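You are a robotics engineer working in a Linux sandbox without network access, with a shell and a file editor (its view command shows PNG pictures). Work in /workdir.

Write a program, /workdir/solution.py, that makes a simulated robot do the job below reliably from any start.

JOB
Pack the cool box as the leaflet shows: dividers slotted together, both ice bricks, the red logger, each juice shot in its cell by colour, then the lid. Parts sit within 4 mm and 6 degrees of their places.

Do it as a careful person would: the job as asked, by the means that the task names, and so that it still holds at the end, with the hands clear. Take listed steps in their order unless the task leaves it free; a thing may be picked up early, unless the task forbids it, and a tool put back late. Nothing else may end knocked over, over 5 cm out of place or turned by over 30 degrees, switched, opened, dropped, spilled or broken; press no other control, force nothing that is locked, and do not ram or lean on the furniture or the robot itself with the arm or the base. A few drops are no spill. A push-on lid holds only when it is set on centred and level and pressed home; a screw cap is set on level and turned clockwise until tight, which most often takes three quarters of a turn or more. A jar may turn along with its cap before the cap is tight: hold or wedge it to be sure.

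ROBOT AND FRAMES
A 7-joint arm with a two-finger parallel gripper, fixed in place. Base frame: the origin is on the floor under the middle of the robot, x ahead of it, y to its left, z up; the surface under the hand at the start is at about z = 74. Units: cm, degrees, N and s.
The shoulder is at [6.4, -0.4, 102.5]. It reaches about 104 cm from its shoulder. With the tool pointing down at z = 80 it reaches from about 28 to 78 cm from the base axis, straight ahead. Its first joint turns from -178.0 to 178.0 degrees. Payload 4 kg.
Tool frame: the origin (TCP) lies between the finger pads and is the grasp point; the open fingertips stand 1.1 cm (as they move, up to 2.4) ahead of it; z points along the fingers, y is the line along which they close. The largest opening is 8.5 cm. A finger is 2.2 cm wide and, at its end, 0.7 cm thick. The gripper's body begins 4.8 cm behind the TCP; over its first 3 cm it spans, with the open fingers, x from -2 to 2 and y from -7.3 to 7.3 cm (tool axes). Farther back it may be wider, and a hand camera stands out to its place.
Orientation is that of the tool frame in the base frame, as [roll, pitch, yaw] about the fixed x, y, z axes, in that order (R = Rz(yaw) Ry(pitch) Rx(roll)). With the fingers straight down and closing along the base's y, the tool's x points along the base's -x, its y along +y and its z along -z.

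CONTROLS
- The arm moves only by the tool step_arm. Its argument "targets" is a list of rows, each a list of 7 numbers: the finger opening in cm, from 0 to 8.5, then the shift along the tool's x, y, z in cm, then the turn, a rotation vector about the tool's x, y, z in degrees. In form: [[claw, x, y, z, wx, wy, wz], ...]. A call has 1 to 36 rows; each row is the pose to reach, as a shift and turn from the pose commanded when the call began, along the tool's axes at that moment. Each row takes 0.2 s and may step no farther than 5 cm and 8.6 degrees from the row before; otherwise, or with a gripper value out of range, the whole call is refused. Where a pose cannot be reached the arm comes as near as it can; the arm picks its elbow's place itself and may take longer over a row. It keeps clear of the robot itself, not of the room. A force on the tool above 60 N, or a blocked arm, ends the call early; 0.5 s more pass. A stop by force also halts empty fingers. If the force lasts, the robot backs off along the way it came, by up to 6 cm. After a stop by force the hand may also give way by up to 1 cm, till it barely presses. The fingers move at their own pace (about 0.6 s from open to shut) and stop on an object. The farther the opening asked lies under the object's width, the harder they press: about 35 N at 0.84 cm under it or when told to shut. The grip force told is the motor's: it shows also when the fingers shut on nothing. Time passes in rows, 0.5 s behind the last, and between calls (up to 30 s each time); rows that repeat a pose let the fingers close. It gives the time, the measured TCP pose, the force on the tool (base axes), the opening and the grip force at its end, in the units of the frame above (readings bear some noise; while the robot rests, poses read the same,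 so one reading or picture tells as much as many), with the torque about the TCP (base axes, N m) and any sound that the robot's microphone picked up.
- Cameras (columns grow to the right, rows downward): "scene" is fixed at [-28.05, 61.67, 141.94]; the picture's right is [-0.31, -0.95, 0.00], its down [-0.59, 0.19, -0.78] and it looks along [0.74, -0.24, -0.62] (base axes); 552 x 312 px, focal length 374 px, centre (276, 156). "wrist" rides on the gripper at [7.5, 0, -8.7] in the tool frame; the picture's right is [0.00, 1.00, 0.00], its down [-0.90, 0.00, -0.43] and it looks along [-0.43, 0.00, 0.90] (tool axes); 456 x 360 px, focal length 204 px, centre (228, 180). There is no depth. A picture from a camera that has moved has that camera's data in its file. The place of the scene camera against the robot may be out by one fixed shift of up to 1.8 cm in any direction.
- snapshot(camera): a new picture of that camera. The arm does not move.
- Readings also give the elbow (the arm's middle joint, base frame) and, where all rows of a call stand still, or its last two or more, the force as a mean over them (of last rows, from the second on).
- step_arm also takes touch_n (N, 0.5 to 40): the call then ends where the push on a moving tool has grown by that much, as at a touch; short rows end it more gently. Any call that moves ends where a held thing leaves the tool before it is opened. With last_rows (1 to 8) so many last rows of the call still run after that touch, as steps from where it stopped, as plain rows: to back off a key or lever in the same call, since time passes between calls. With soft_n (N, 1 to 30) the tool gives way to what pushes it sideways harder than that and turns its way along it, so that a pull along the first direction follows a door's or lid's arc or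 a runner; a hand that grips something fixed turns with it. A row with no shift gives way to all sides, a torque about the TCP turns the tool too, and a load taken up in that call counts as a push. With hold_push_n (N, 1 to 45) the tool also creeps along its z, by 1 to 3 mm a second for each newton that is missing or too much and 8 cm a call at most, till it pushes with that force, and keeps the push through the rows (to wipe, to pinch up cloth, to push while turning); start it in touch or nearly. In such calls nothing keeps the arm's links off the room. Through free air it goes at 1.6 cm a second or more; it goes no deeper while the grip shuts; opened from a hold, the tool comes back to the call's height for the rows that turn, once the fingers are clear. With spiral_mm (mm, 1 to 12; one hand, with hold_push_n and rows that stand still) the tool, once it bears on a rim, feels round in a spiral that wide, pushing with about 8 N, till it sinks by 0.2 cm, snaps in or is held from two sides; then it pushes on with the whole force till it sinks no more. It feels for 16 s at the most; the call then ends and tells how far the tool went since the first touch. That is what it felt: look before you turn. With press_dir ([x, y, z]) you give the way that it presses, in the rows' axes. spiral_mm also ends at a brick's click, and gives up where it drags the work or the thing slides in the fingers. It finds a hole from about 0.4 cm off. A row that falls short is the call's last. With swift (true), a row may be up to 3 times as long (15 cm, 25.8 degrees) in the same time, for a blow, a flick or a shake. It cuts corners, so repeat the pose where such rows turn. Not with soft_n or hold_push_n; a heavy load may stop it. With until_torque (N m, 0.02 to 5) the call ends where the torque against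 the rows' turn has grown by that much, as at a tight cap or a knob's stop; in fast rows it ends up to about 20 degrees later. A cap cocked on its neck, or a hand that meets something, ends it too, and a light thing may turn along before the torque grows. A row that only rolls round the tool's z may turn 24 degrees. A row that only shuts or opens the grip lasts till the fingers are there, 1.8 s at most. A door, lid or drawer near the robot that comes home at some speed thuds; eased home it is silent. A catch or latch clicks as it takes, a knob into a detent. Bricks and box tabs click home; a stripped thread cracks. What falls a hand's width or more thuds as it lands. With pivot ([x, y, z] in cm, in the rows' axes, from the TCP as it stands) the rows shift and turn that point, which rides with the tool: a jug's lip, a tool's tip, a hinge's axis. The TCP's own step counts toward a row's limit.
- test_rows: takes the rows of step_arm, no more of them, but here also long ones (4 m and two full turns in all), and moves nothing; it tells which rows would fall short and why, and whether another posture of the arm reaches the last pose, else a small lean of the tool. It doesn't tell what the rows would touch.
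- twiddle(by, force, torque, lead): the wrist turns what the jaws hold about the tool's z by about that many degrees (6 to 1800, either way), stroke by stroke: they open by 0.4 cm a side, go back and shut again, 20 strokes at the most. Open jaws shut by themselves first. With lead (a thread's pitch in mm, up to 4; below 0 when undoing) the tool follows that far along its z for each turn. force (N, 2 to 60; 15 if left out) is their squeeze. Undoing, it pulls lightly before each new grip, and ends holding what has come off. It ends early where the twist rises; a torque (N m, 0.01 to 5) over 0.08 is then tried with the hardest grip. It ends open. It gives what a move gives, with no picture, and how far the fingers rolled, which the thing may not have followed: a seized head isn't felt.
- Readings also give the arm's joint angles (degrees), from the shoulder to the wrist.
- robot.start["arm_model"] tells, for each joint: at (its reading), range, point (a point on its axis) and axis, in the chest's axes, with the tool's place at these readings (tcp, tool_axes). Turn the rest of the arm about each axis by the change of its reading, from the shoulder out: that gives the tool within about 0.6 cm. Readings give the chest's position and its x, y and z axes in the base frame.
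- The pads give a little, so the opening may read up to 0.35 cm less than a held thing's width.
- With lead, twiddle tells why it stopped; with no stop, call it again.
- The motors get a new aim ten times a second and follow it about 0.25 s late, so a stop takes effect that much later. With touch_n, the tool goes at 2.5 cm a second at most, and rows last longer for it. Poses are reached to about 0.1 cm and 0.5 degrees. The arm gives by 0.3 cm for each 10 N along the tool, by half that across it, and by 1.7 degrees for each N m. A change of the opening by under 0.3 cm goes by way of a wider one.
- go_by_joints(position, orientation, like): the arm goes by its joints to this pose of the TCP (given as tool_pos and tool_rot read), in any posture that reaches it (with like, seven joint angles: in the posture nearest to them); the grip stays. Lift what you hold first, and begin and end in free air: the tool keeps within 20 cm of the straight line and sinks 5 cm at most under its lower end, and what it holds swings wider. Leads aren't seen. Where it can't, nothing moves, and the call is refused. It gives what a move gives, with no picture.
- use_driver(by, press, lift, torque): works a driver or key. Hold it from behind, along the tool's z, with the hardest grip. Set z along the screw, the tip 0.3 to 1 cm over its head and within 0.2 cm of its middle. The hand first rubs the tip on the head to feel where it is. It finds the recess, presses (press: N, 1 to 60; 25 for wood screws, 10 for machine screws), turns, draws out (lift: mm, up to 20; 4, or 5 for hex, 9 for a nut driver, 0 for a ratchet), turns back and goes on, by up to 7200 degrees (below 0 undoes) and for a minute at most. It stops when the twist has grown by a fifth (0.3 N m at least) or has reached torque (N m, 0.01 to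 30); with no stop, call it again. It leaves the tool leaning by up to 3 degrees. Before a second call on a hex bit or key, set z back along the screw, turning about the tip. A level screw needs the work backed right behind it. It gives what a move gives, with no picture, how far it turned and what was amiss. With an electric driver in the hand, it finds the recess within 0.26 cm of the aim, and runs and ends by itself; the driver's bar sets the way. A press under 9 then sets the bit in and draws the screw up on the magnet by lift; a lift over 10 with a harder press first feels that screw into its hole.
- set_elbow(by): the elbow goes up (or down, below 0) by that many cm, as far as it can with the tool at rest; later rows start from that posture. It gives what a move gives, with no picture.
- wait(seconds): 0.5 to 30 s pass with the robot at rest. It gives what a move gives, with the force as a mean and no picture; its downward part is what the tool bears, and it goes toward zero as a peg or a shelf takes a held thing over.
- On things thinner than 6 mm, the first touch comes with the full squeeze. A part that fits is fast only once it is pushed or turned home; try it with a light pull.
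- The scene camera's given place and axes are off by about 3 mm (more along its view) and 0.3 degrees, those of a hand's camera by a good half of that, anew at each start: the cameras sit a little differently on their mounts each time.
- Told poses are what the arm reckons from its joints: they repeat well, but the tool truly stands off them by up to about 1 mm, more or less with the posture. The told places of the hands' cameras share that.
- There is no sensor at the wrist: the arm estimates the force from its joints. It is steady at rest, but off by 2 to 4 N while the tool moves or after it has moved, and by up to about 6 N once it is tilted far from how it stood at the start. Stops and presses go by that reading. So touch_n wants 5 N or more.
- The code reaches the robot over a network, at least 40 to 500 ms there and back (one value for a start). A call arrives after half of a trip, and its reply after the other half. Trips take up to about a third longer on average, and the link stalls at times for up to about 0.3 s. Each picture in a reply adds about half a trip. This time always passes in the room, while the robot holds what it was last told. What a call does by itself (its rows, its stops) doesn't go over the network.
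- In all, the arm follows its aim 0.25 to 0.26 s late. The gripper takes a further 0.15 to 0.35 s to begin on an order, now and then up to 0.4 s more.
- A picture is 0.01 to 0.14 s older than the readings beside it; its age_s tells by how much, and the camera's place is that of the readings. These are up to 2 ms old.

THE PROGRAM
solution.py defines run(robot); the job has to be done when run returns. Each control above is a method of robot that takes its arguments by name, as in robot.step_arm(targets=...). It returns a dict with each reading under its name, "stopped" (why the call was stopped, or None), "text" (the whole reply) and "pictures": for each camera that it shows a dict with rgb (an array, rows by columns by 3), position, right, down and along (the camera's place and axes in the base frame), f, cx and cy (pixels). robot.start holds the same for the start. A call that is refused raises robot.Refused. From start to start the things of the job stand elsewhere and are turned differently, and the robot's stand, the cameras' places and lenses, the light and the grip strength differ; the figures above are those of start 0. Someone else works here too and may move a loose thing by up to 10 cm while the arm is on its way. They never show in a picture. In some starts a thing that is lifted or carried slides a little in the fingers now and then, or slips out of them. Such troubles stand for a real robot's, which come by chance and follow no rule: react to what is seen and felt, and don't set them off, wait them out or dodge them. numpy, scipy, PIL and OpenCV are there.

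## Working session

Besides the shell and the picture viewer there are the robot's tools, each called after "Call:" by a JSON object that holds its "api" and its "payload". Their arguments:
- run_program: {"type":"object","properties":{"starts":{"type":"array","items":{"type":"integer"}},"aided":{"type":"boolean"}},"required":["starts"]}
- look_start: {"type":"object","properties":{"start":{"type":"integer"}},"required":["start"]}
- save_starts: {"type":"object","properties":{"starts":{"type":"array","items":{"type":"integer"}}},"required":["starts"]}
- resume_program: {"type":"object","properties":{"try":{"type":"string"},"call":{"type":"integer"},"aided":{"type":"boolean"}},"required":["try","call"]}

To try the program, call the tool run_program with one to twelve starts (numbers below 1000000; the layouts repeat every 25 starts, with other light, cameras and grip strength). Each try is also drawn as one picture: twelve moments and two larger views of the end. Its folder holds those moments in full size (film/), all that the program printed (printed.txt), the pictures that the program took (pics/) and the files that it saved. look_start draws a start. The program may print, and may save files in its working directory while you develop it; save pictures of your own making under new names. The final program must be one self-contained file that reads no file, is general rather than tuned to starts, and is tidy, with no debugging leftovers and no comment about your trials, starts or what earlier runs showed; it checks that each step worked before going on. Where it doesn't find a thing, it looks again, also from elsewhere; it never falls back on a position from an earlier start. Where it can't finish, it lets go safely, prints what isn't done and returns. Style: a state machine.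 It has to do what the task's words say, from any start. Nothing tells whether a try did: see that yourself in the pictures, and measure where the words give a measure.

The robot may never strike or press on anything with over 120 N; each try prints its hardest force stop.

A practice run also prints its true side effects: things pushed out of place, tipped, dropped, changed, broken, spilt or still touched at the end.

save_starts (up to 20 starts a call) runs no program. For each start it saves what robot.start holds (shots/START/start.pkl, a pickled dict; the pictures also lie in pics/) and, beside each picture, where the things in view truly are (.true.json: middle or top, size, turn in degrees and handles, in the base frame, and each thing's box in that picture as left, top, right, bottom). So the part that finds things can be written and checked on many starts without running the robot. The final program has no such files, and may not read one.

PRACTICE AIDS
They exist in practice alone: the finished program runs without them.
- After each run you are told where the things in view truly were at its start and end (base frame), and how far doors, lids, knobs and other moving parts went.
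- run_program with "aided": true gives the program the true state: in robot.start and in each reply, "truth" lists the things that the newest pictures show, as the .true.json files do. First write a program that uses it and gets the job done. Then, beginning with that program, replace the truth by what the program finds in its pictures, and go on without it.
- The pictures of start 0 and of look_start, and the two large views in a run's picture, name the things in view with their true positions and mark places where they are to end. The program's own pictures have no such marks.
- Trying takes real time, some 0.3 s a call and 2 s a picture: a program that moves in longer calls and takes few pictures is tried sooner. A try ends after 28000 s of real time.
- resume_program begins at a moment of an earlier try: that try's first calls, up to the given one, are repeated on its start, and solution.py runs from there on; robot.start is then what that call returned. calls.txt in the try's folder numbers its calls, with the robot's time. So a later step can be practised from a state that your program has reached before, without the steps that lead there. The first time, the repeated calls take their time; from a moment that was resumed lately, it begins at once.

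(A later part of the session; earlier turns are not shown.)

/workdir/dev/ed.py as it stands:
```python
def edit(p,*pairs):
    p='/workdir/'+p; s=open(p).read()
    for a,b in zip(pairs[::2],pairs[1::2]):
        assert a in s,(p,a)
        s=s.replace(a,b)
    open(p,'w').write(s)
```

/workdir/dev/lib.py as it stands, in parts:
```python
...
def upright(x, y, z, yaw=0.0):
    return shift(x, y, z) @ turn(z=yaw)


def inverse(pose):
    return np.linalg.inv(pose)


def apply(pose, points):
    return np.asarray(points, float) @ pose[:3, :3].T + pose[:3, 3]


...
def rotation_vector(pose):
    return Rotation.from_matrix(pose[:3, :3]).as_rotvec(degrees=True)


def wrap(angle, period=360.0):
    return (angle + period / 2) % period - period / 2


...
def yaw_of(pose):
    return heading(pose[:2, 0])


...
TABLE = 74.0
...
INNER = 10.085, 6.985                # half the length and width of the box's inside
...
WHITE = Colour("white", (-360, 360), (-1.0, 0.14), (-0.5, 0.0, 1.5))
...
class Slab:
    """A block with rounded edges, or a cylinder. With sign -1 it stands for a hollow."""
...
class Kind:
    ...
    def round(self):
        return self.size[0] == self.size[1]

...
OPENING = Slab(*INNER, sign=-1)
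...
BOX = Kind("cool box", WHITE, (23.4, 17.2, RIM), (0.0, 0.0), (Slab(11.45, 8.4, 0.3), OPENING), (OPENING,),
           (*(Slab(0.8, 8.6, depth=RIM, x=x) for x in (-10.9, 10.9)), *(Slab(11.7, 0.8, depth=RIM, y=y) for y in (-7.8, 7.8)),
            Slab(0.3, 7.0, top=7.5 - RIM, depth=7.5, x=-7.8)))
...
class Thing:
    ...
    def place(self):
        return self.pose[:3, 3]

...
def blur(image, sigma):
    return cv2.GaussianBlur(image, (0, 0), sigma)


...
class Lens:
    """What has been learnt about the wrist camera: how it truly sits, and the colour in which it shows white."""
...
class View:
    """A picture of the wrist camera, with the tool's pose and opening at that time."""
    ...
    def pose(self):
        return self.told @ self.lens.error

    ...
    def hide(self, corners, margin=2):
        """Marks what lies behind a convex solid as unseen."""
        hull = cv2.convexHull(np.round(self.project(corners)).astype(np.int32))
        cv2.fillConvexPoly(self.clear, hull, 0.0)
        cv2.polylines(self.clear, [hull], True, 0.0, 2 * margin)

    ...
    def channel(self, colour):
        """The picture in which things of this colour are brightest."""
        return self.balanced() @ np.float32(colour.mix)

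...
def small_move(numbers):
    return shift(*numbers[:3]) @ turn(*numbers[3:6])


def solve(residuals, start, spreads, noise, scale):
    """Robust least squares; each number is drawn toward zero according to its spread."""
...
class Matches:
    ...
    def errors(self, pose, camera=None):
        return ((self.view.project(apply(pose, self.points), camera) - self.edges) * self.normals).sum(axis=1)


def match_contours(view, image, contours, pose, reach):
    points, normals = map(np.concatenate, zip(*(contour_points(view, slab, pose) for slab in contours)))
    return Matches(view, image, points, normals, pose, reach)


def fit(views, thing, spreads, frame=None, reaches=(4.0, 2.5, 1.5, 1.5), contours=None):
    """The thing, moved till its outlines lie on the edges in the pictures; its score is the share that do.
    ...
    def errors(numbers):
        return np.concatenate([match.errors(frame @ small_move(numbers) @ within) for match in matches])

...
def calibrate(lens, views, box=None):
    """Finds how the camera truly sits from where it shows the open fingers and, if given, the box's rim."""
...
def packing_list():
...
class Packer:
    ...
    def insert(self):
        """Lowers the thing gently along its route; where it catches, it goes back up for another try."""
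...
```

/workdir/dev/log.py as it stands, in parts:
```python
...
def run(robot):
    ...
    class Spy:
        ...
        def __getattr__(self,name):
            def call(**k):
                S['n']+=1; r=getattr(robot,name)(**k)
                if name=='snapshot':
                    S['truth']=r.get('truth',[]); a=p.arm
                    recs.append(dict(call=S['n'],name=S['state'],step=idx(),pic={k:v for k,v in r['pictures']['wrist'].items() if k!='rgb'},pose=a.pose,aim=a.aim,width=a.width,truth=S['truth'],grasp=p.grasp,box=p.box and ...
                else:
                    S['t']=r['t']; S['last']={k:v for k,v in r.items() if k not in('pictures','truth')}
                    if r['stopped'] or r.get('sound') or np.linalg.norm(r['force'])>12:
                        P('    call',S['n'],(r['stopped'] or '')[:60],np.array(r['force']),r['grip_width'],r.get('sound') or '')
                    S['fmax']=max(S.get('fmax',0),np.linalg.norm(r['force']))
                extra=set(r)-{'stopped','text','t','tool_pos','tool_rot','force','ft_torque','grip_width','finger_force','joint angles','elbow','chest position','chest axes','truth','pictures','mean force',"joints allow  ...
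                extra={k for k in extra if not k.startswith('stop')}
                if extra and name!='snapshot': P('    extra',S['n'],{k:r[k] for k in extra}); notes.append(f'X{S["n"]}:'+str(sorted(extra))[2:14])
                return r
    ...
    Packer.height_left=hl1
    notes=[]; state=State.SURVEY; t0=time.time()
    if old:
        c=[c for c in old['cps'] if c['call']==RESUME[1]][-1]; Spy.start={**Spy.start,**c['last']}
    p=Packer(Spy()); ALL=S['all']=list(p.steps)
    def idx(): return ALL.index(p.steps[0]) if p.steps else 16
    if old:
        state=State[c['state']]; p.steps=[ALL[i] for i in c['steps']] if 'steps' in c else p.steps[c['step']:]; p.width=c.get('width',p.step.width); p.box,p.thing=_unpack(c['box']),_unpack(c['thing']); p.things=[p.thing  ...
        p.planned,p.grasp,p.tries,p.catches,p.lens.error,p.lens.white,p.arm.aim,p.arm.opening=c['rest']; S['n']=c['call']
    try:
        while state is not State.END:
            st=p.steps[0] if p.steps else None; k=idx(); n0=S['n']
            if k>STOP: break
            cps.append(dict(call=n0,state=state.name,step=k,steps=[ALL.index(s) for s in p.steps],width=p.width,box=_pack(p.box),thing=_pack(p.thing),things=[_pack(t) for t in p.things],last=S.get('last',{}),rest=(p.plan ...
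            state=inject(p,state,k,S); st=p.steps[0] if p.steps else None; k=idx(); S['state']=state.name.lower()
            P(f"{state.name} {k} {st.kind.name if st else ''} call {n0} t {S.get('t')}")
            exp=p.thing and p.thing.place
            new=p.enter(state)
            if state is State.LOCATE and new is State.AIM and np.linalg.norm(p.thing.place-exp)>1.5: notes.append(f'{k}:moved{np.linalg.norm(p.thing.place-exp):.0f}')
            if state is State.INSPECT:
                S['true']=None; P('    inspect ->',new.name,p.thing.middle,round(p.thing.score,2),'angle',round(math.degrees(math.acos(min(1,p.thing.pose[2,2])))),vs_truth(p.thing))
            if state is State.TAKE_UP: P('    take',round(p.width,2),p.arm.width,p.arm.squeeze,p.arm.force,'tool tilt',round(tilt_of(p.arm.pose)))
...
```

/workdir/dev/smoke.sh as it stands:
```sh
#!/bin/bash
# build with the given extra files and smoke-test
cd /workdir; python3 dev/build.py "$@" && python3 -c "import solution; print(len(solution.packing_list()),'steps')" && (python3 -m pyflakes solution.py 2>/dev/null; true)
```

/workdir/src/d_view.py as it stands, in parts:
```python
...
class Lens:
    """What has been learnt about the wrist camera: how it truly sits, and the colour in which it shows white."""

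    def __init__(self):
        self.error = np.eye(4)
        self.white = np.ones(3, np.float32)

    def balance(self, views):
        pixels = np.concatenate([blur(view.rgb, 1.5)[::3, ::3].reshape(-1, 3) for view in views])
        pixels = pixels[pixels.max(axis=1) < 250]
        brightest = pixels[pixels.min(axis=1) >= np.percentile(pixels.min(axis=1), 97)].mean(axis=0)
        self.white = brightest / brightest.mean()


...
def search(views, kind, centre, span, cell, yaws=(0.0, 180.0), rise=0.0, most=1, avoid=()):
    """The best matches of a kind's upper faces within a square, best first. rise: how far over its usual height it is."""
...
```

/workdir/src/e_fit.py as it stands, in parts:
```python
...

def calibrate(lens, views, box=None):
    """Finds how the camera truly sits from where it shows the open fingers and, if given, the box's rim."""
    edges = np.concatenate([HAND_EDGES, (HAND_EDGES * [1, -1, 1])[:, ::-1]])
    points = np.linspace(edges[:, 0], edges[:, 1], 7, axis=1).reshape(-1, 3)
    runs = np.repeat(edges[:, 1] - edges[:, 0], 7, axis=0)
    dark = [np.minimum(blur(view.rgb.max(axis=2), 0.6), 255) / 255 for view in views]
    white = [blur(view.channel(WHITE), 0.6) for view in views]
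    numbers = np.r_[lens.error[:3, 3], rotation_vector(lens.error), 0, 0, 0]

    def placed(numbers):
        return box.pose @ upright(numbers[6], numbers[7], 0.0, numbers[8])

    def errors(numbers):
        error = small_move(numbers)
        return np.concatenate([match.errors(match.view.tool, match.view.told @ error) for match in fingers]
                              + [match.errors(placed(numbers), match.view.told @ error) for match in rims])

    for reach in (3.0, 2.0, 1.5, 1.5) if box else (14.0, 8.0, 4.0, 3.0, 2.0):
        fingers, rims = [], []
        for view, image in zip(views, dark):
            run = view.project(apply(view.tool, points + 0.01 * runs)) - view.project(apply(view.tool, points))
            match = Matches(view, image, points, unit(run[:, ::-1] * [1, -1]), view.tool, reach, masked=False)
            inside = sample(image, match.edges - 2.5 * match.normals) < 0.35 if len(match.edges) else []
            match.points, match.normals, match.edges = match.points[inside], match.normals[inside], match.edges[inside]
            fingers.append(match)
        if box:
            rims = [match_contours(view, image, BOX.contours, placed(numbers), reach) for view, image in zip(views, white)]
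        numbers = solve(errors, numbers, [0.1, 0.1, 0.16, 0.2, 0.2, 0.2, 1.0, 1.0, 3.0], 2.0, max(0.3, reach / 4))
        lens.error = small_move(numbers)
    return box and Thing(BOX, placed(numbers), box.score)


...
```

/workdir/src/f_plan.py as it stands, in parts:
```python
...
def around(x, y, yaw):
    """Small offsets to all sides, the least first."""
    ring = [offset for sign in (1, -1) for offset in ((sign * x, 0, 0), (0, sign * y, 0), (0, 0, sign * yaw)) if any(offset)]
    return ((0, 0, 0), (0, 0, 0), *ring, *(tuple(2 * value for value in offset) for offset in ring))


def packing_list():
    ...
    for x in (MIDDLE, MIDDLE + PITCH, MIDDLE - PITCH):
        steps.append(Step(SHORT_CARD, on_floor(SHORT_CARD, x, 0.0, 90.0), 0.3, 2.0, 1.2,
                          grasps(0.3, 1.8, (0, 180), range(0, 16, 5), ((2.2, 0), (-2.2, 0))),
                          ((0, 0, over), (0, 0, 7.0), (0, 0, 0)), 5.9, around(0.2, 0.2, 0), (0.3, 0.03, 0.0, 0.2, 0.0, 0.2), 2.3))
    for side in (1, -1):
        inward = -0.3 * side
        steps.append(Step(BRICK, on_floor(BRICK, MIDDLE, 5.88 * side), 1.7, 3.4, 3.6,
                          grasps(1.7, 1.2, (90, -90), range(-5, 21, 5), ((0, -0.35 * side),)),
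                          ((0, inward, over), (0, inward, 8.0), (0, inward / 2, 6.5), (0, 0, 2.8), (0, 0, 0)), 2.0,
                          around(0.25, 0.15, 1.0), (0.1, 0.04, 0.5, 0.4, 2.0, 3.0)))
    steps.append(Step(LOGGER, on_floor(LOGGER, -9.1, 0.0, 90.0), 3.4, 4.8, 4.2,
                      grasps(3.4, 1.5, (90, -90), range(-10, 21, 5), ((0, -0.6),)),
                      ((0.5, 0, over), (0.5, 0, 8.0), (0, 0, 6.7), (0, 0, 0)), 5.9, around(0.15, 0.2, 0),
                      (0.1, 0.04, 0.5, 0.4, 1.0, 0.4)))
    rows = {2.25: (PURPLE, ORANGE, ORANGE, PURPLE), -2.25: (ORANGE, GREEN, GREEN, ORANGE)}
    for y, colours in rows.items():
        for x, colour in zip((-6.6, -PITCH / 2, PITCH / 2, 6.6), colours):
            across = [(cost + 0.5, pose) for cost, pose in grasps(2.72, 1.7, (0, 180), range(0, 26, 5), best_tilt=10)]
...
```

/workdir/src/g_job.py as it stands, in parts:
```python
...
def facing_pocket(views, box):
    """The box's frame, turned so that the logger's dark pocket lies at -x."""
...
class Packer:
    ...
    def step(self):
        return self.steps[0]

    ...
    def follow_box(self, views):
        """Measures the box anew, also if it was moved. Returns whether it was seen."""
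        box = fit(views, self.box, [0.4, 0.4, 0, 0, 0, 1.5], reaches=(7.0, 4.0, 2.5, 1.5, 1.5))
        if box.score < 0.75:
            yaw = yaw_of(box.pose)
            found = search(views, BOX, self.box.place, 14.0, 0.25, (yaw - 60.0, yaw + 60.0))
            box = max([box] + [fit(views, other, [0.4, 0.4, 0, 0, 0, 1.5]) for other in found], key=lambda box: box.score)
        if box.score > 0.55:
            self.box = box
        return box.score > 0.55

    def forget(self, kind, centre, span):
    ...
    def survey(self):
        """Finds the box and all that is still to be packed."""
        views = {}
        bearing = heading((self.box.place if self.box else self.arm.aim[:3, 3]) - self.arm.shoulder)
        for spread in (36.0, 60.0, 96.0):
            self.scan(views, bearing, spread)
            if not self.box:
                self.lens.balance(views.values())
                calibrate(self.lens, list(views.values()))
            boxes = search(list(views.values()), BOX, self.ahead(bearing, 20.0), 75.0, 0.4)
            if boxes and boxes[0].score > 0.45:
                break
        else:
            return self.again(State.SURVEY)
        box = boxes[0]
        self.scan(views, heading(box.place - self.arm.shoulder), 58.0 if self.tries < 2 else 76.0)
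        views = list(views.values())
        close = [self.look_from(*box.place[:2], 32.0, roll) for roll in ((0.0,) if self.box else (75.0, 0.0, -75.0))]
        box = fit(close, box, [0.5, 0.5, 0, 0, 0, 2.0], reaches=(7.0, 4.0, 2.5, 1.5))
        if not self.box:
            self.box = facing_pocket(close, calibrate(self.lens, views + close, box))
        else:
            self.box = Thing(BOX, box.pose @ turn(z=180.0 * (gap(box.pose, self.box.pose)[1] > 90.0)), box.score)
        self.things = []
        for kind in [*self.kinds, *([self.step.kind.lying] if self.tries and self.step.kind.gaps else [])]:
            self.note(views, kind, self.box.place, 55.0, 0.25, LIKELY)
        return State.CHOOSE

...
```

View /workdir/view/a.png

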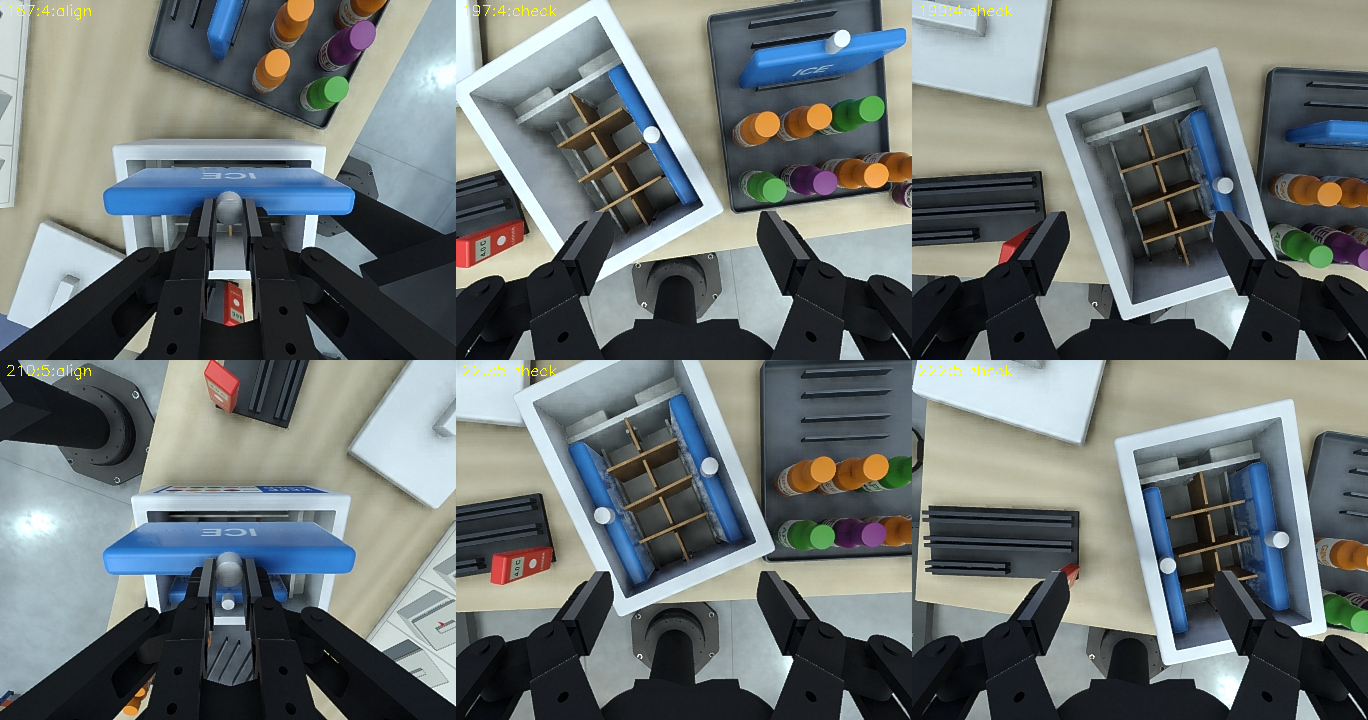

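```bash
cd /workdir && for r in runs/023* runs/024*; do echo -n "$(echo $r | cut -c15-):$(awk '/^[A-Z]/{s=$1} /fit cool box/&&s=="CHECK"{n++;t+=$4} END{printf "%.2f", t/n}' $r/log.txt) "; done; echo; cat > dev/st2.py <<'EOF'
import sys,glob,pickle,re,numpy as np,cv2
sys.path.insert(0,'/workdir/dev')
from lib import *
np.set_printoptions(precision=2,suppress=True,linewidth=200)
def load(R):
    d=pickle.load(open(R+'/data.pkl','rb')); files=sorted(glob.glob(R+'/pics/*_wrist.png'),key=lambda f:int(f.split('/')[-1].split('_')[0]))[1:]
    def view(i):
        r=d['recs'][i]; lens=Lens(); lens.error=r['error']; lens.white=r['white']
        return View(lens,dict(r['pic'],rgb=cv2.imread(files[i])[:,:,::-1]),r['pose'],r['width'])
    return d,view
if __name__=='__main__':
  for R in sorted(sum([glob.glob(f'/workdir/runs/{a}*') for a in sys.argv[1:]],[])):
    d,view=load(R); out=[]
    for i,r in enumerate(d['recs']):
        if r['name']=='check' and r['step'] in (2,6,9) and d['recs'][i+1]['name']=='check':
            vs=[view(i),view(i+1)]
            b=fit(vs,Thing(BOX,r['box']),[.4,.4,1,0,0,1.5],reaches=(7,4,2.5,1.5,1.5)); out.append((b.score,b.place[2]-85.4))
    T=[u for u in d['recs'][5]['truth'] if 'cool box' in u['name']]
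    print(R[-8:],np.array(out).T.round(2).tolist(),'f',d['recs'][0]['pic']['f'],'lens',d['recs'][-1]['error'][:3,3],rotation_vector(d['recs'][-1]['error']),T and (T[0]['size'],T[0]['centre'][2]))
EOF
python3 dev/st2.py 041
```

```text
1:0.95 11:0.96 12:1.00 13:0.88 15:0.98 16:0.93 17:0.59 18:0.96 19:0.80 7:0.68 8:0.65 9:0.86 100:0.91 102:0.63 103:0.66 104:0.73 105:0.98 106:0.99 110:0.97 114:0.99 120:0.69 121:0.77 122:0.64 123:0.82 
start400 [[1.0, 0.99, 1.0, 1.0], [-0.29, -0.29, -0.27, -0.29]] f 204.1 lens [-0.09 -0.03  0.17] [0.13 0.05 0.03] ([23.4, 17.2, 11.4], 79.7)
start401 [[1.0, 1.0, 1.0], [-0.13, -0.15, -0.15]] f 204.1 lens [-0.06 -0.11 -0.09] [-0.08 -0.15  0.04] ([23.4, 17.2, 11.4], 79.7)
start402 [[1.0, 1.0, 0.99], [-0.23, -0.24, -0.24]] f 204.1 lens [-0.19 -0.11 -0.1 ] [ 0.03 -0.15 -0.07] ([23.4, 17.2, 11.4], 79.7)
start403 [[1.0, 1.0, 0.98], [-0.09, -0.1, -0.11]] f 204.1 lens [ 0.08 -0.16 -0.24] [-0.14  0.    0.03] ([23.4, 17.2, 11.4], 79.7)
start404 [[1.0, 1.0, 1.0, 1.0, 1.0], [-0.22, -0.2, -0.21, -0.19, -0.24]] f 204.1 lens [ 0.08  0.02 -0.15] [0.07 0.04 0.06] ([23.4, 17.2, 11.4], 79.7)
start405 [[1.0, 1.0, 1.0], [-0.11, -0.12, -0.12]] f 204.1 lens [ 0.01 -0.1   0.06] [-0.12 -0.    0.01] ([23.4, 17.2, 11.4], 79.7)
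start406 [[1.0, 1.0, 0.98], [-0.22, -0.26, -0.26]] f 204.1 lens [ 0.11 -0.19 -0.11] [-0.03  0.06  0.11] ([23.4, 17.2, 11.4], 79.7)
start407 [[0.98, 1.0, 1.0], [-0.16, -0.16, -0.16]] f 204.1 lens [ 0.05 -0.17  0.13] [0.06 0.18 0.18] ([23.4, 17.2, 11.4], 79.7)
start408 [[1.0, 1.0, 0.99], [-0.15, -0.13, -0.11]] f 204.1 lens [-0.04  0.05 -0.08] [-0.07 -0.06  0.  ] ([23.4, 17.2, 11.4], 79.7)
start409 [[1.0, 1.0, 1.0], [-0.2, -0.19, -0.19]] f 204.1 lens [ 0.03  0.01 -0.06] [-0.    0.06 -0.07] ([23.4, 17.2, 11.4], 79.7)
start410 [[1.0, 1.0, 0.99], [-0.1, -0.14, -0.13]] f 204.1 lens [-0.08  0.07 -0.  ] [ 0.1  -0.01  0.03] ([23.4, 17.2, 11.4], 79.7)
start411 [[0.97, 1.0, 1.0], [0.01, -0.02, -0.01]] f 204.1 lens [ 0.07 -0.11  0.33] [-0.2  -0.09 -0.2 ] ([23.4, 17.2, 11.4], 79.7)
```

```bash
cd /workdir && cat > dev/st3.py <<'EOF'
from st2 import *
for R in sorted(sum([glob.glob(f'/workdir/runs/{a}*') for a in sys.argv[1:]],[])):
    d,view=load(R); recs=d['recs']
    i0=[i for i,r in enumerate(recs) if r['name']=='locate'][0]
    for r in recs[:i0]: r['error']=recs[i0]['error']; r['white']=recs[i0]['white']
    box=Thing(BOX,recs[i0]['box']); far=[view(i) for i in range(i0-3)]; near=[view(i) for i in range(i0-3,i0)]
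    out=[]
    for vs in far,near:
        ims=[blur(v.channel(WHITE),.6) for v in vs]
        b=fit(vs,box,[.4,.4,1,0,0,1.5]); ms=[match_contours(v,im,BOX.contours,b.pose,2.0) for v,im in zip(vs,ims)]
        # unknowns: x y z yaw, growth of the opening in x and y
        def err(n):
            P=b.pose@upright(*n[:4]); return np.concatenate([m.errors(P@np.diag([1+n[4]/10.085,1+n[5]/6.985,1,1])) for m in ms])
        n=solve(err,np.zeros(6),[1,1,1,2,1,1],.3,.5)
        out.append(f'z {b.place[2]-85.4:.2f} | z {b.place[2]+n[2]-85.4:.2f} grow {n[4:]}')
    g=near[1].rgb; sharp=np.abs(cv2.Laplacian(blur(g.mean(2),.5),-1)).mean()
    print(R[-3:],*out,sep='   ',end=' '); print('max',np.percentile(g,97).round(),'sharp',round(sharp,2))
EOF
cd dev && python3 st3.py 041
```

```text
400   z -0.20 | z -0.17 grow [-0.06 -0.02]   z -0.23 | z 3.09 grow [-1.62 -1.12] max 234.0 sharp 7.78
401   z -0.11 | z -0.09 grow [-0.05 -0.03]   z -0.13 | z -6.30 grow [2.99 2.07] max 186.0 sharp 3.82
402   z -0.28 | z -0.27 grow [-0.02 -0.  ]   z -0.22 | z -4.39 grow [2.01 1.4 ] max 234.0 sharp 7.85
403   z -0.14 | z -0.13 grow [-0.02  0.  ]   z -0.08 | z -3.36 grow [1.58 1.1 ] max 221.0 sharp 7.25
404   z -0.24 | z -0.22 grow [-0.03 -0.02]   z -0.18 | z -3.36 grow [1.53 1.06] max 191.0 sharp 2.81
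405   z -0.14 | z -0.11 grow [-0.05 -0.02]   z -0.10 | z -4.23 grow [2.02 1.41] max 233.0 sharp 4.67
406   z -0.28 | z -0.26 grow [-0.03 -0.03]   z -0.22 | z -5.95 grow [2.76 1.92] max 242.0 sharp 5.01
407   z -0.19 | z -0.18 grow [-0.02 -0.01]   z -0.15 | z -5.71 grow [2.71 1.89] max 244.0 sharp 5.96
408   z -0.15 | z -0.14 grow [-0.03 -0.01]   z -0.11 | z 4.24 grow [-2.12 -1.46] max 229.0 sharp 6.04
409   z -0.21 | z -0.20 grow [-0.02 -0.01]   z -0.15 | z 1.56 grow [-0.83 -0.56] max 186.0 sharp 3.81
410   z -0.12 | z -0.10 grow [-0.02 -0.01]   z -0.10 | z 1.56 grow [-0.81 -0.56] max 215.0 sharp 5.41
411   z 0.04 | z 0.06 grow [-0.04 -0.02]   z 0.01 | z 1.18 grow [-0.58 -0.4 ] max 181.0 sharp 3.96
```

```bash
cd /workdir/dev && python3 st3.py 030_start221 030_start207 030_start205 2>&1 | cut -c1-60; cd ..; for r in runs/041*; do echo -n "$(echo $r | cut -c15-):$(grep "^    seen [0-9]" $r/log.txt | sed 's/.*\[//; s/\].*//' | awk '{n++;t+=$3} END{printf "%.2f", t/n}') "; done; echo; cat > dev/st4.py <<'EOF'
from st2 import *
import lib
# fingers alone: residuals per edge
for R in sorted(sum([glob.glob(f'/workdir/runs/{a}*') for a in sys.argv[1:]],[])):
    d,view=load(R); recs=d['recs']
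    i0=[i for i,r in enumerate(recs) if r['name']=='locate'][0]
    vs=[view(i) for i in range(i0)]; lens=vs[0].lens; lens.error=np.eye(4); lens.white=recs[i0]['white']
    for v in vs: v.lens=lens
    calibrate(lens,vs); a=np.r_[lens.error[:3,3],rotation_vector(lens.error)]
    # rim alone, lens free
    box=Thing(BOX,recs[i0]['box']); ims=[blur(v.channel(WHITE),.6) for v in vs]; n=np.r_[a,0,0,0]
    for reach in 3,2,1.5:
        lens.error=small_move(n); ms=[match_contours(v,im,BOX.contours,box.pose@upright(n[6],n[7],0,n[8]),reach) for v,im in zip(vs,ims)]
        n=solve(lambda n:np.concatenate([m.errors(box.pose@upright(n[6],n[7],0,n[8]),m.view.told@small_move(n)) for m in ms]),n,[.3,.3,.5,.3,.3,.3,1,1,3],.5,.4)
    print(R[-3:],'fingers',a,'both',np.r_[recs[i0]['error'][:3,3]],'rim',n[:6],'w',recs[0]['width'],recs[3]['width'])
EOF
cd dev; python3 st4.py 041
```

```text
205   z -0.05 | z -0.04 grow [-0.02 -0.01]   z -0.06 | z -2.
207   z -0.13 | z -0.13 grow [-0.01 -0.  ]   z -0.10 | z -1.
221   z -0.09 | z -0.08 grow [-0.04 -0.03]   z -0.12 | z -1.
400:-0.20 401:-0.05 402:-0.18 403:-0.09 404:0.01 405:-0.01 406:-0.09 407:-0.09 408:-0.08 409:-0.07 410:-0.01 411:0.06 
400 fingers [-0.06 -0.03  0.18  0.13 -0.07  0.09] both [-0.09 -0.03  0.17] rim [-0.17  0.21 -0.03  0.51  0.21  0.02] w 8.51 8.51
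401 fingers [-0.04 -0.08 -0.07  0.1  -0.16  0.07] both [-0.06 -0.11 -0.09] rim [-0.06  0.03 -0.21  0.14 -0.11  0.02] w 8.51 8.51
402 fingers [-0.18 -0.11 -0.1   0.08 -0.22 -0.04] both [-0.19 -0.11 -0.1 ] rim [-0.19  0.04 -0.31  0.19 -0.12 -0.08] w 8.53 8.53
403 fingers [ 0.07 -0.14 -0.23  0.01  0.11  0.04] both [ 0.08 -0.16 -0.24] rim [ 0.07 -0.06 -0.32  0.02 -0.01  0.05] w 8.53 8.53
404 fingers [ 0.07  0.01 -0.14 -0.01 -0.    0.01] both [ 0.08  0.02 -0.15] rim [ 0.04  0.2  -0.32  0.22  0.07  0.06] w 8.53 8.53
405 fingers [ 0.01 -0.07  0.06  0.12 -0.02  0.  ] both [ 0.01 -0.1   0.06] rim [-0.01  0.06 -0.04  0.16 -0.   -0.01] w 8.52 8.52
406 fingers [ 0.1  -0.16 -0.11  0.19  0.07  0.11] both [ 0.11 -0.19 -0.11] rim [ 0.13 -0.11 -0.33 -0.03 -0.    0.08] w 8.5 8.5
407 fingers [ 0.04 -0.13  0.15  0.3   0.16  0.08] both [ 0.05 -0.17  0.13] rim [ 0.08 -0.04 -0.02  0.23  0.11  0.22] w 8.53 8.53
408 fingers [-0.04  0.05 -0.06 -0.08 -0.05  0.  ] both [-0.04  0.05 -0.08] rim [-0.04  0.1  -0.18 -0.03 -0.02 -0.01] w 8.51 8.51
409 fingers [ 0.03  0.02 -0.05 -0.03  0.06 -0.12] both [ 0.03  0.01 -0.06] rim [ 0.1   0.1  -0.21  0.07 -0.07 -0.13] w 8.51 8.51
410 fingers [-0.08  0.07  0.03 -0.01 -0.03 -0.03] both [-0.08  0.07 -0.  ] rim [-0.07  0.09 -0.1   0.09  0.    0.07] w 8.53 8.53
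411 fingers [ 0.07 -0.08  0.32  0.08 -0.07 -0.2 ] both [ 0.07 -0.11  0.33] rim [ 0.11 -0.09  0.35 -0.17 -0.15 -0.25] w 8.5 8.5
```

```bash
cd /workdir && python3 - <<'EOF'
import sys; sys.path.insert(0,'dev')
from ed import edit
edit('src/e_fit.py','''    numbers = np.r_[lens.error[:3, 3], rotation_vector(lens.error), 0, 0, 0]

    def placed(numbers):
        return box.pose @ upright(numbers[6], numbers[7], 0.0, numbers[8])
''','''    numbers = np.r_[lens.error[:3, 3], rotation_vector(lens.error), 0, 0, 0, 0]

    def placed(numbers):
        return box.pose @ upright(*numbers[6:])
''','''[0.1, 0.1, 0.16, 0.2, 0.2, 0.2, 1.0, 1.0, 3.0]''','''[0.1, 0.1, 0.2, 0.2, 0.2, 0.2, 1.0, 1.0, 0.5, 3.0]''')
EOF
dev/smoke.sh log.py; cat > dev/st5.py <<'EOF'
from st2 import *
steps=packing_list(); rows=[]
for R in sorted(sum([glob.glob(f'/workdir/runs/{a}*') for a in sys.argv[1:]],[])):
    d,view=load(R); recs=d['recs']; cps=d['cps']
    i0=[i for i,r in enumerate(recs) if r['name']=='locate'][0]
    vs=[view(i) for i in range(i0)]; lens=vs[0].lens; lens.error=np.eye(4); lens.white=recs[i0]['white']
    for v in vs: v.lens=lens
    calibrate(lens,vs[:-3]); b=calibrate(lens,vs,Thing(BOX,recs[i0]['box'])); sunk=b.place[2]-85.4
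    rim=(Slab(*INNER,top=sunk,sign=-1),); sc=[]
    for i,r in enumerate(recs):
        if r['name'] not in('align','check') or r['step']>14: continue
        if r['name']=='check' and recs[i+1]['name']!='check': continue
        B=[u for u in r['truth'] if 'white cool box' in u['name']]
        if not B: continue
        T=upright(*B[0]['centre'][:2],85.4,yaw_of(r['box'])+wrap(B[0]['yaw']-yaw_of(r['box']),180)); st=steps[r['step']]
        out=[]
        for new in 0,1:
            V=[view(i)]+([view(i+1)] if r['name']=='check' else [])
            for v in V:
                if new: v.lens=lens
                if r['name']=='align': v.hide(apply(r['pose']@inverse(r['grasp']),st.kind.corners),4)
            f=fit(V,Thing(BOX,r['box']),[.4,.4,0,0,0,1.5],reaches=(7,4,2.5,1.5,1.5),contours=rim if new else None)
            out+=[*apply(inverse(T)@f.pose,st.place[:3,3])[:2]-st.place[:2,3],f.score]
        g=0 if r['step']==0 else 1 if r['step']<4 else 4 if r['step']<6 else 6 if r['step']==6 else 7
        rows.append((r['name']=='check',g,*out)); sc.append(out[5])
    print(R[-3:],round(sunk,2),round(np.mean(sc),2),round(min(sc),2),end=' | ')
rows=np.array(rows); print()
for c in 0,1:
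  for g in 0,1,4,6,7:
    a=rows[(rows[:,0]==c)&(rows[:,1]==g)]; f=lambda v:f'{v[:,:2].mean(0)}±{v[:,:2].std(0)} max {np.abs(v[:,:2]).max(0)} score {v[:,2].mean():.2f}/{v[:,2].min():.2f}'
    print('check' if c else 'align',g,len(a),f(a[:,2:5]),' NEW',f(a[:,5:8]))
EOF
cd dev; python3 st5.py 041
```

```text
16 steps
400 -0.25 0.97 0.82 | 401 -0.17 1.0 0.98 | 402 -0.25 1.0 0.98 | 403 -0.12 1.0 0.98 | 404 -0.24 0.99 0.95 | 405 -0.12 1.0 0.94 | 406 -0.25 1.0 0.96 | 407 -0.19 1.0 0.98 | 408 -0.14 1.0 0.99 | 409 -0.18 1.0 0.98 | 410 -0.14 1.0 0.98 | 411 0.02 0.99 0.91 | 
align 0 12 [ 0.01 -0.  ]±[0.07 0.07] max [0.22 0.12] score 0.83/0.61  NEW [ 0.01 -0.  ]±[0.07 0.05] max [0.19 0.07] score 1.00/0.99
align 1 44 [0.07 0.  ]±[0.15 0.07] max [0.37 0.15] score 0.74/0.45  NEW [0.03 0.  ]±[0.07 0.06] max [0.2  0.15] score 1.00/0.99
align 4 24 [ 0.09 -0.02]±[0.1  0.09] max [0.39 0.18] score 0.90/0.74  NEW [ 0.02 -0.01]±[0.09 0.06] max [0.24 0.11] score 1.00/0.99
align 6 12 [0.07 0.  ]±[0.06 0.08] max [0.15 0.16] score 0.80/0.47  NEW [ 0.03 -0.01]±[0.08 0.07] max [0.17 0.15] score 1.00/0.95
align 7 97 [ 0.   -0.01]±[0.11 0.07] max [0.38 0.2 ] score 0.80/0.47  NEW [ 0.01 -0.01]±[0.08 0.05] max [0.21 0.14] score 1.00/0.91
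check 0 12 [0.02 0.01]±[0.08 0.04] max [0.22 0.08] score 0.69/0.44  NEW [0.01 0.02]±[0.06 0.05] max [0.17 0.09] score 1.00/0.98
check 1 40 [0.04 0.01]±[0.1  0.05] max [0.3  0.12] score 0.69/0.41  NEW [0.03 0.02]±[0.08 0.05] max [0.21 0.1 ] score 0.99/0.84
check 4 24 [ 0.02 -0.01]±[0.09 0.05] max [0.25 0.09] score 0.67/0.30  NEW [ 0.02 -0.  ]±[0.08 0.05] max [0.22 0.09] score 0.99/0.96
check 6 12 [0.04 0.01]±[0.07 0.07] max [0.16 0.12] score 0.70/0.45  NEW [0.01 0.02]±[0.07 0.07] max [0.19 0.13] score 1.00/1.00
check 7 97 [ 0.03 -0.01]±[0.1  0.06] max [0.33 0.16] score 0.68/0.30  NEW [0.01 0.  ]±[0.08 0.06] max [0.25 0.12] score 0.99/0.82
```

```bash
cd /workdir && python3 - <<'EOF'
import sys; sys.path.insert(0,'dev')
from ed import edit
edit('src/d_view.py','''    """What has been learnt about the wrist camera: how it truly sits, and the colour in which it shows white."""

    def __init__(self):
        self.error = np.eye(4)
        self.white = np.ones(3, np.float32)
''','''    """What has been learnt about the wrist camera."""

    def __init__(self):
        self.error = np.eye(4)                # how it truly sits
        self.white = np.ones(3, np.float32)   # the colour in which it shows white
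        self.rim = OPENING                    # where it shows the inner edge of the box's rim in this light
''')
edit('src/e_fit.py','''def calibrate(lens, views, box=None):
''','''def fit_box(views, box):
    return fit(views, box, [0.5, 0.5, 0, 0, 0, 2.0], reaches=(7.0, 4.0, 2.5, 1.5, 1.5), contours=[views[0].lens.rim])


def calibrate(lens, views, box=None):
''','''    return box and Thing(BOX, placed(numbers), box.score)
''','''    lens.rim = Slab(*INNER, top=numbers[8], sign=-1)
''')
edit('src/g_job.py','''        box = fit(views, self.box, [0.4, 0.4, 0, 0, 0, 1.5], reaches=(7.0, 4.0, 2.5, 1.5, 1.5))
        if box.score < 0.75:
''','''        box = fit_box(views, self.box)
        if box.score < 0.85:
''','''            box = max([box] + [fit(views, other, [0.4, 0.4, 0, 0, 0, 1.5]) for other in found], key=lambda box: box.score)
        if box.score > 0.55:
            self.box = box
        return box.score > 0.55
''','''            box = max([box] + [fit_box(views, other) for other in found], key=lambda box: box.score)
        if box.score > 0.6:
            self.box = box
        return box.score > 0.6
''','''        box = fit(close, box, [0.5, 0.5, 0, 0, 0, 2.0], reaches=(7.0, 4.0, 2.5, 1.5))
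        if not self.box:
            self.box = facing_pocket(close, calibrate(self.lens, views + close, box))
''','''        box = fit_box(close, box)
        if not self.box:
            calibrate(self.lens, views + close, box)
            self.box = facing_pocket(close, fit_box(close, box))
''')
edit('src/f_plan.py','''(0, 0, 2.8), (0, 0, 0)), 2.0,
                          around(0.25, 0.15, 1.0), (0.1, 0.04, 0.5, 0.4, 2.0, 3.0)))''','''(0, 0, 2.8), (0, 0, 0)), 5.0,
                          around(0.25, 0.15, 1.0), (0.1, 0.04, 0.5, 0.4, 2.0, 3.0), limits=(0.3, 0.45)))''')
edit('dev/log.py','white=p.lens.white))','white=p.lens.white,rim=p.lens.rim.top))',"width=p.width,box=","width=p.width,rim=p.lens.rim.top,box=","S['n']=c['call']","S['n']=c['call']; p.lens.rim=Slab(*INNER,top=c.get('rim',-.15),sign=-1)")
edit('dev/st2.py',"lens.white=r['white']\n","lens.white=r['white']; lens.rim=Slab(*INNER,top=r.get('rim',-.17),sign=-1)\n")
EOF
dev/smoke.sh log.py; cat > dev/st6.py <<'EOF'
from st2 import *
import types
steps=packing_list(); rows=[]
def measure(views,box,step):
    place=box.pose@step.place; yaw=yaw_of(place); seat=place[2,3]-step.kind.height-step.kind.foot[0]-TABLE
    found=search(views,step.kind,place[:3,3],1.0,.12,(yaw-9,yaw+9),seat)
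    if not found: return np.full(5,np.nan)
    best=found[0]; s=best.score
    if step.kind.round: best.pose=upright(*best.place,yaw)
    t=fit(views,best,[.3,.3,.5,0,0,0. if step.kind.round else 3.],reaches=(2.5,1.5,1.5))
    return np.r_[box.pose[:3,:3].T@(t.place-place[:3,3]),s,t.score]
for R in sorted(sum([glob.glob(f'/workdir/runs/{a}*') for a in sys.argv[1:]],[])):
    d,view=load(R); recs=d['recs']; last={}
    for i,r in enumerate(recs[:-1]):
        if r['name']=='check' and recs[i+1]['name']=='check' and 4<=r['step']<15: last[r['step']]=i
    def pair(i):
        V=[view(i),view(i+1)]; b=fit(V,Thing(BOX,recs[i]['box']),[.5,.5,.3,0,0,2],reaches=(7,4,2.5,1.5,1.5)); b.pose[2,3]=85.4; return V,b
    VE,BE=pair(max(last.values()))
    for k,i in last.items():
        a=measure(*pair(i),steps[k]); b=measure(VE,BE,steps[k]); rows.append((int(R[-3:]),k,*a,*b))
rows=np.array(rows)
for k in range(4,15):
    a=rows[rows[:,1]==k]; n0=np.hypot(a[:,2],a[:,3]); n1=np.hypot(a[:,7],a[:,8]); dd=np.hypot(a[:,7]-a[:,2],a[:,8]-a[:,3])
    print(k,'then',np.nanmean(a[:,2:5],0),f'max {np.nanmax(n0):.2f}','end',np.nanmean(a[:,7:10],0),f'max {np.nanmax(n1):.2f} shift {np.nanmean(dd):.2f}/{np.nanmax(dd):.2f} scores',np.min(a[:,[5,6,10,11]],0))
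EOF
cd dev; python3 st6.py 041
```

```text
16 steps
4 then [ 0.04 -0.04 -0.2 ] max 0.24 end [ 0.02 -0.06 -0.08] max 0.24 shift 0.07/0.14 scores [0.64 0.51 0.63 0.51]
5 then [ 0.07 -0.   -0.19] max 0.31 end [ 0.06 -0.02 -0.16] max 0.34 shift 0.03/0.06 scores [0.69 0.53 0.63 0.54]
6 then [ 0.01  0.03 -0.07] max 0.17 end [0.1  0.02 0.  ] max 0.25 shift 0.09/0.39 scores [0.82 0.63 0.29 0.29]
7 then [ 0.    0.02 -0.06] max 0.16 end [-0.02  0.01 -0.13] max 0.22 shift 0.04/0.13 scores [0.85 0.64 0.73 0.55]
8 then [-0.04  0.09  0.04] max 0.24 end [-0.04  0.1  -0.  ] max 0.26 shift 0.02/0.03 scores [0.83 0.68 0.85 0.66]
9 then [0.   0.02 0.05] max 0.33 end [0.01 0.02 0.02] max 0.30 shift 0.02/0.03 scores [0.8  0.69 0.77 0.66]
10 then [ 0.01  0.01 -0.07] max 0.36 end [ 0.05  0.06 -0.2 ] max 0.40 shift 0.06/0.10 scores [0.65 0.42 0.67 0.44]
11 then [-0.07 -0.04  0.01] max 0.22 end [-0.09 -0.04 -0.11] max 0.27 shift 0.04/0.06 scores [0.8  0.68 0.86 0.55]
12 then [-0.05 -0.02  0.01] max 0.26 end [-0.06 -0.01 -0.02] max 0.26 shift 0.03/0.06 scores [0.86 0.73 0.78 0.58]
13 then [ 0.05 -0.05  0.04] max 0.30 end [ 0.08 -0.03  0.04] max 0.31 shift 0.03/0.05 scores [0.85 0.68 0.86 0.7 ]
14 then [-0.04 -0.08  0.01] max 0.19 end [-0.04 -0.08  0.01] max 0.19 shift 0.00/0.00 scores [0.77 0.62 0.77 0.62]
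```

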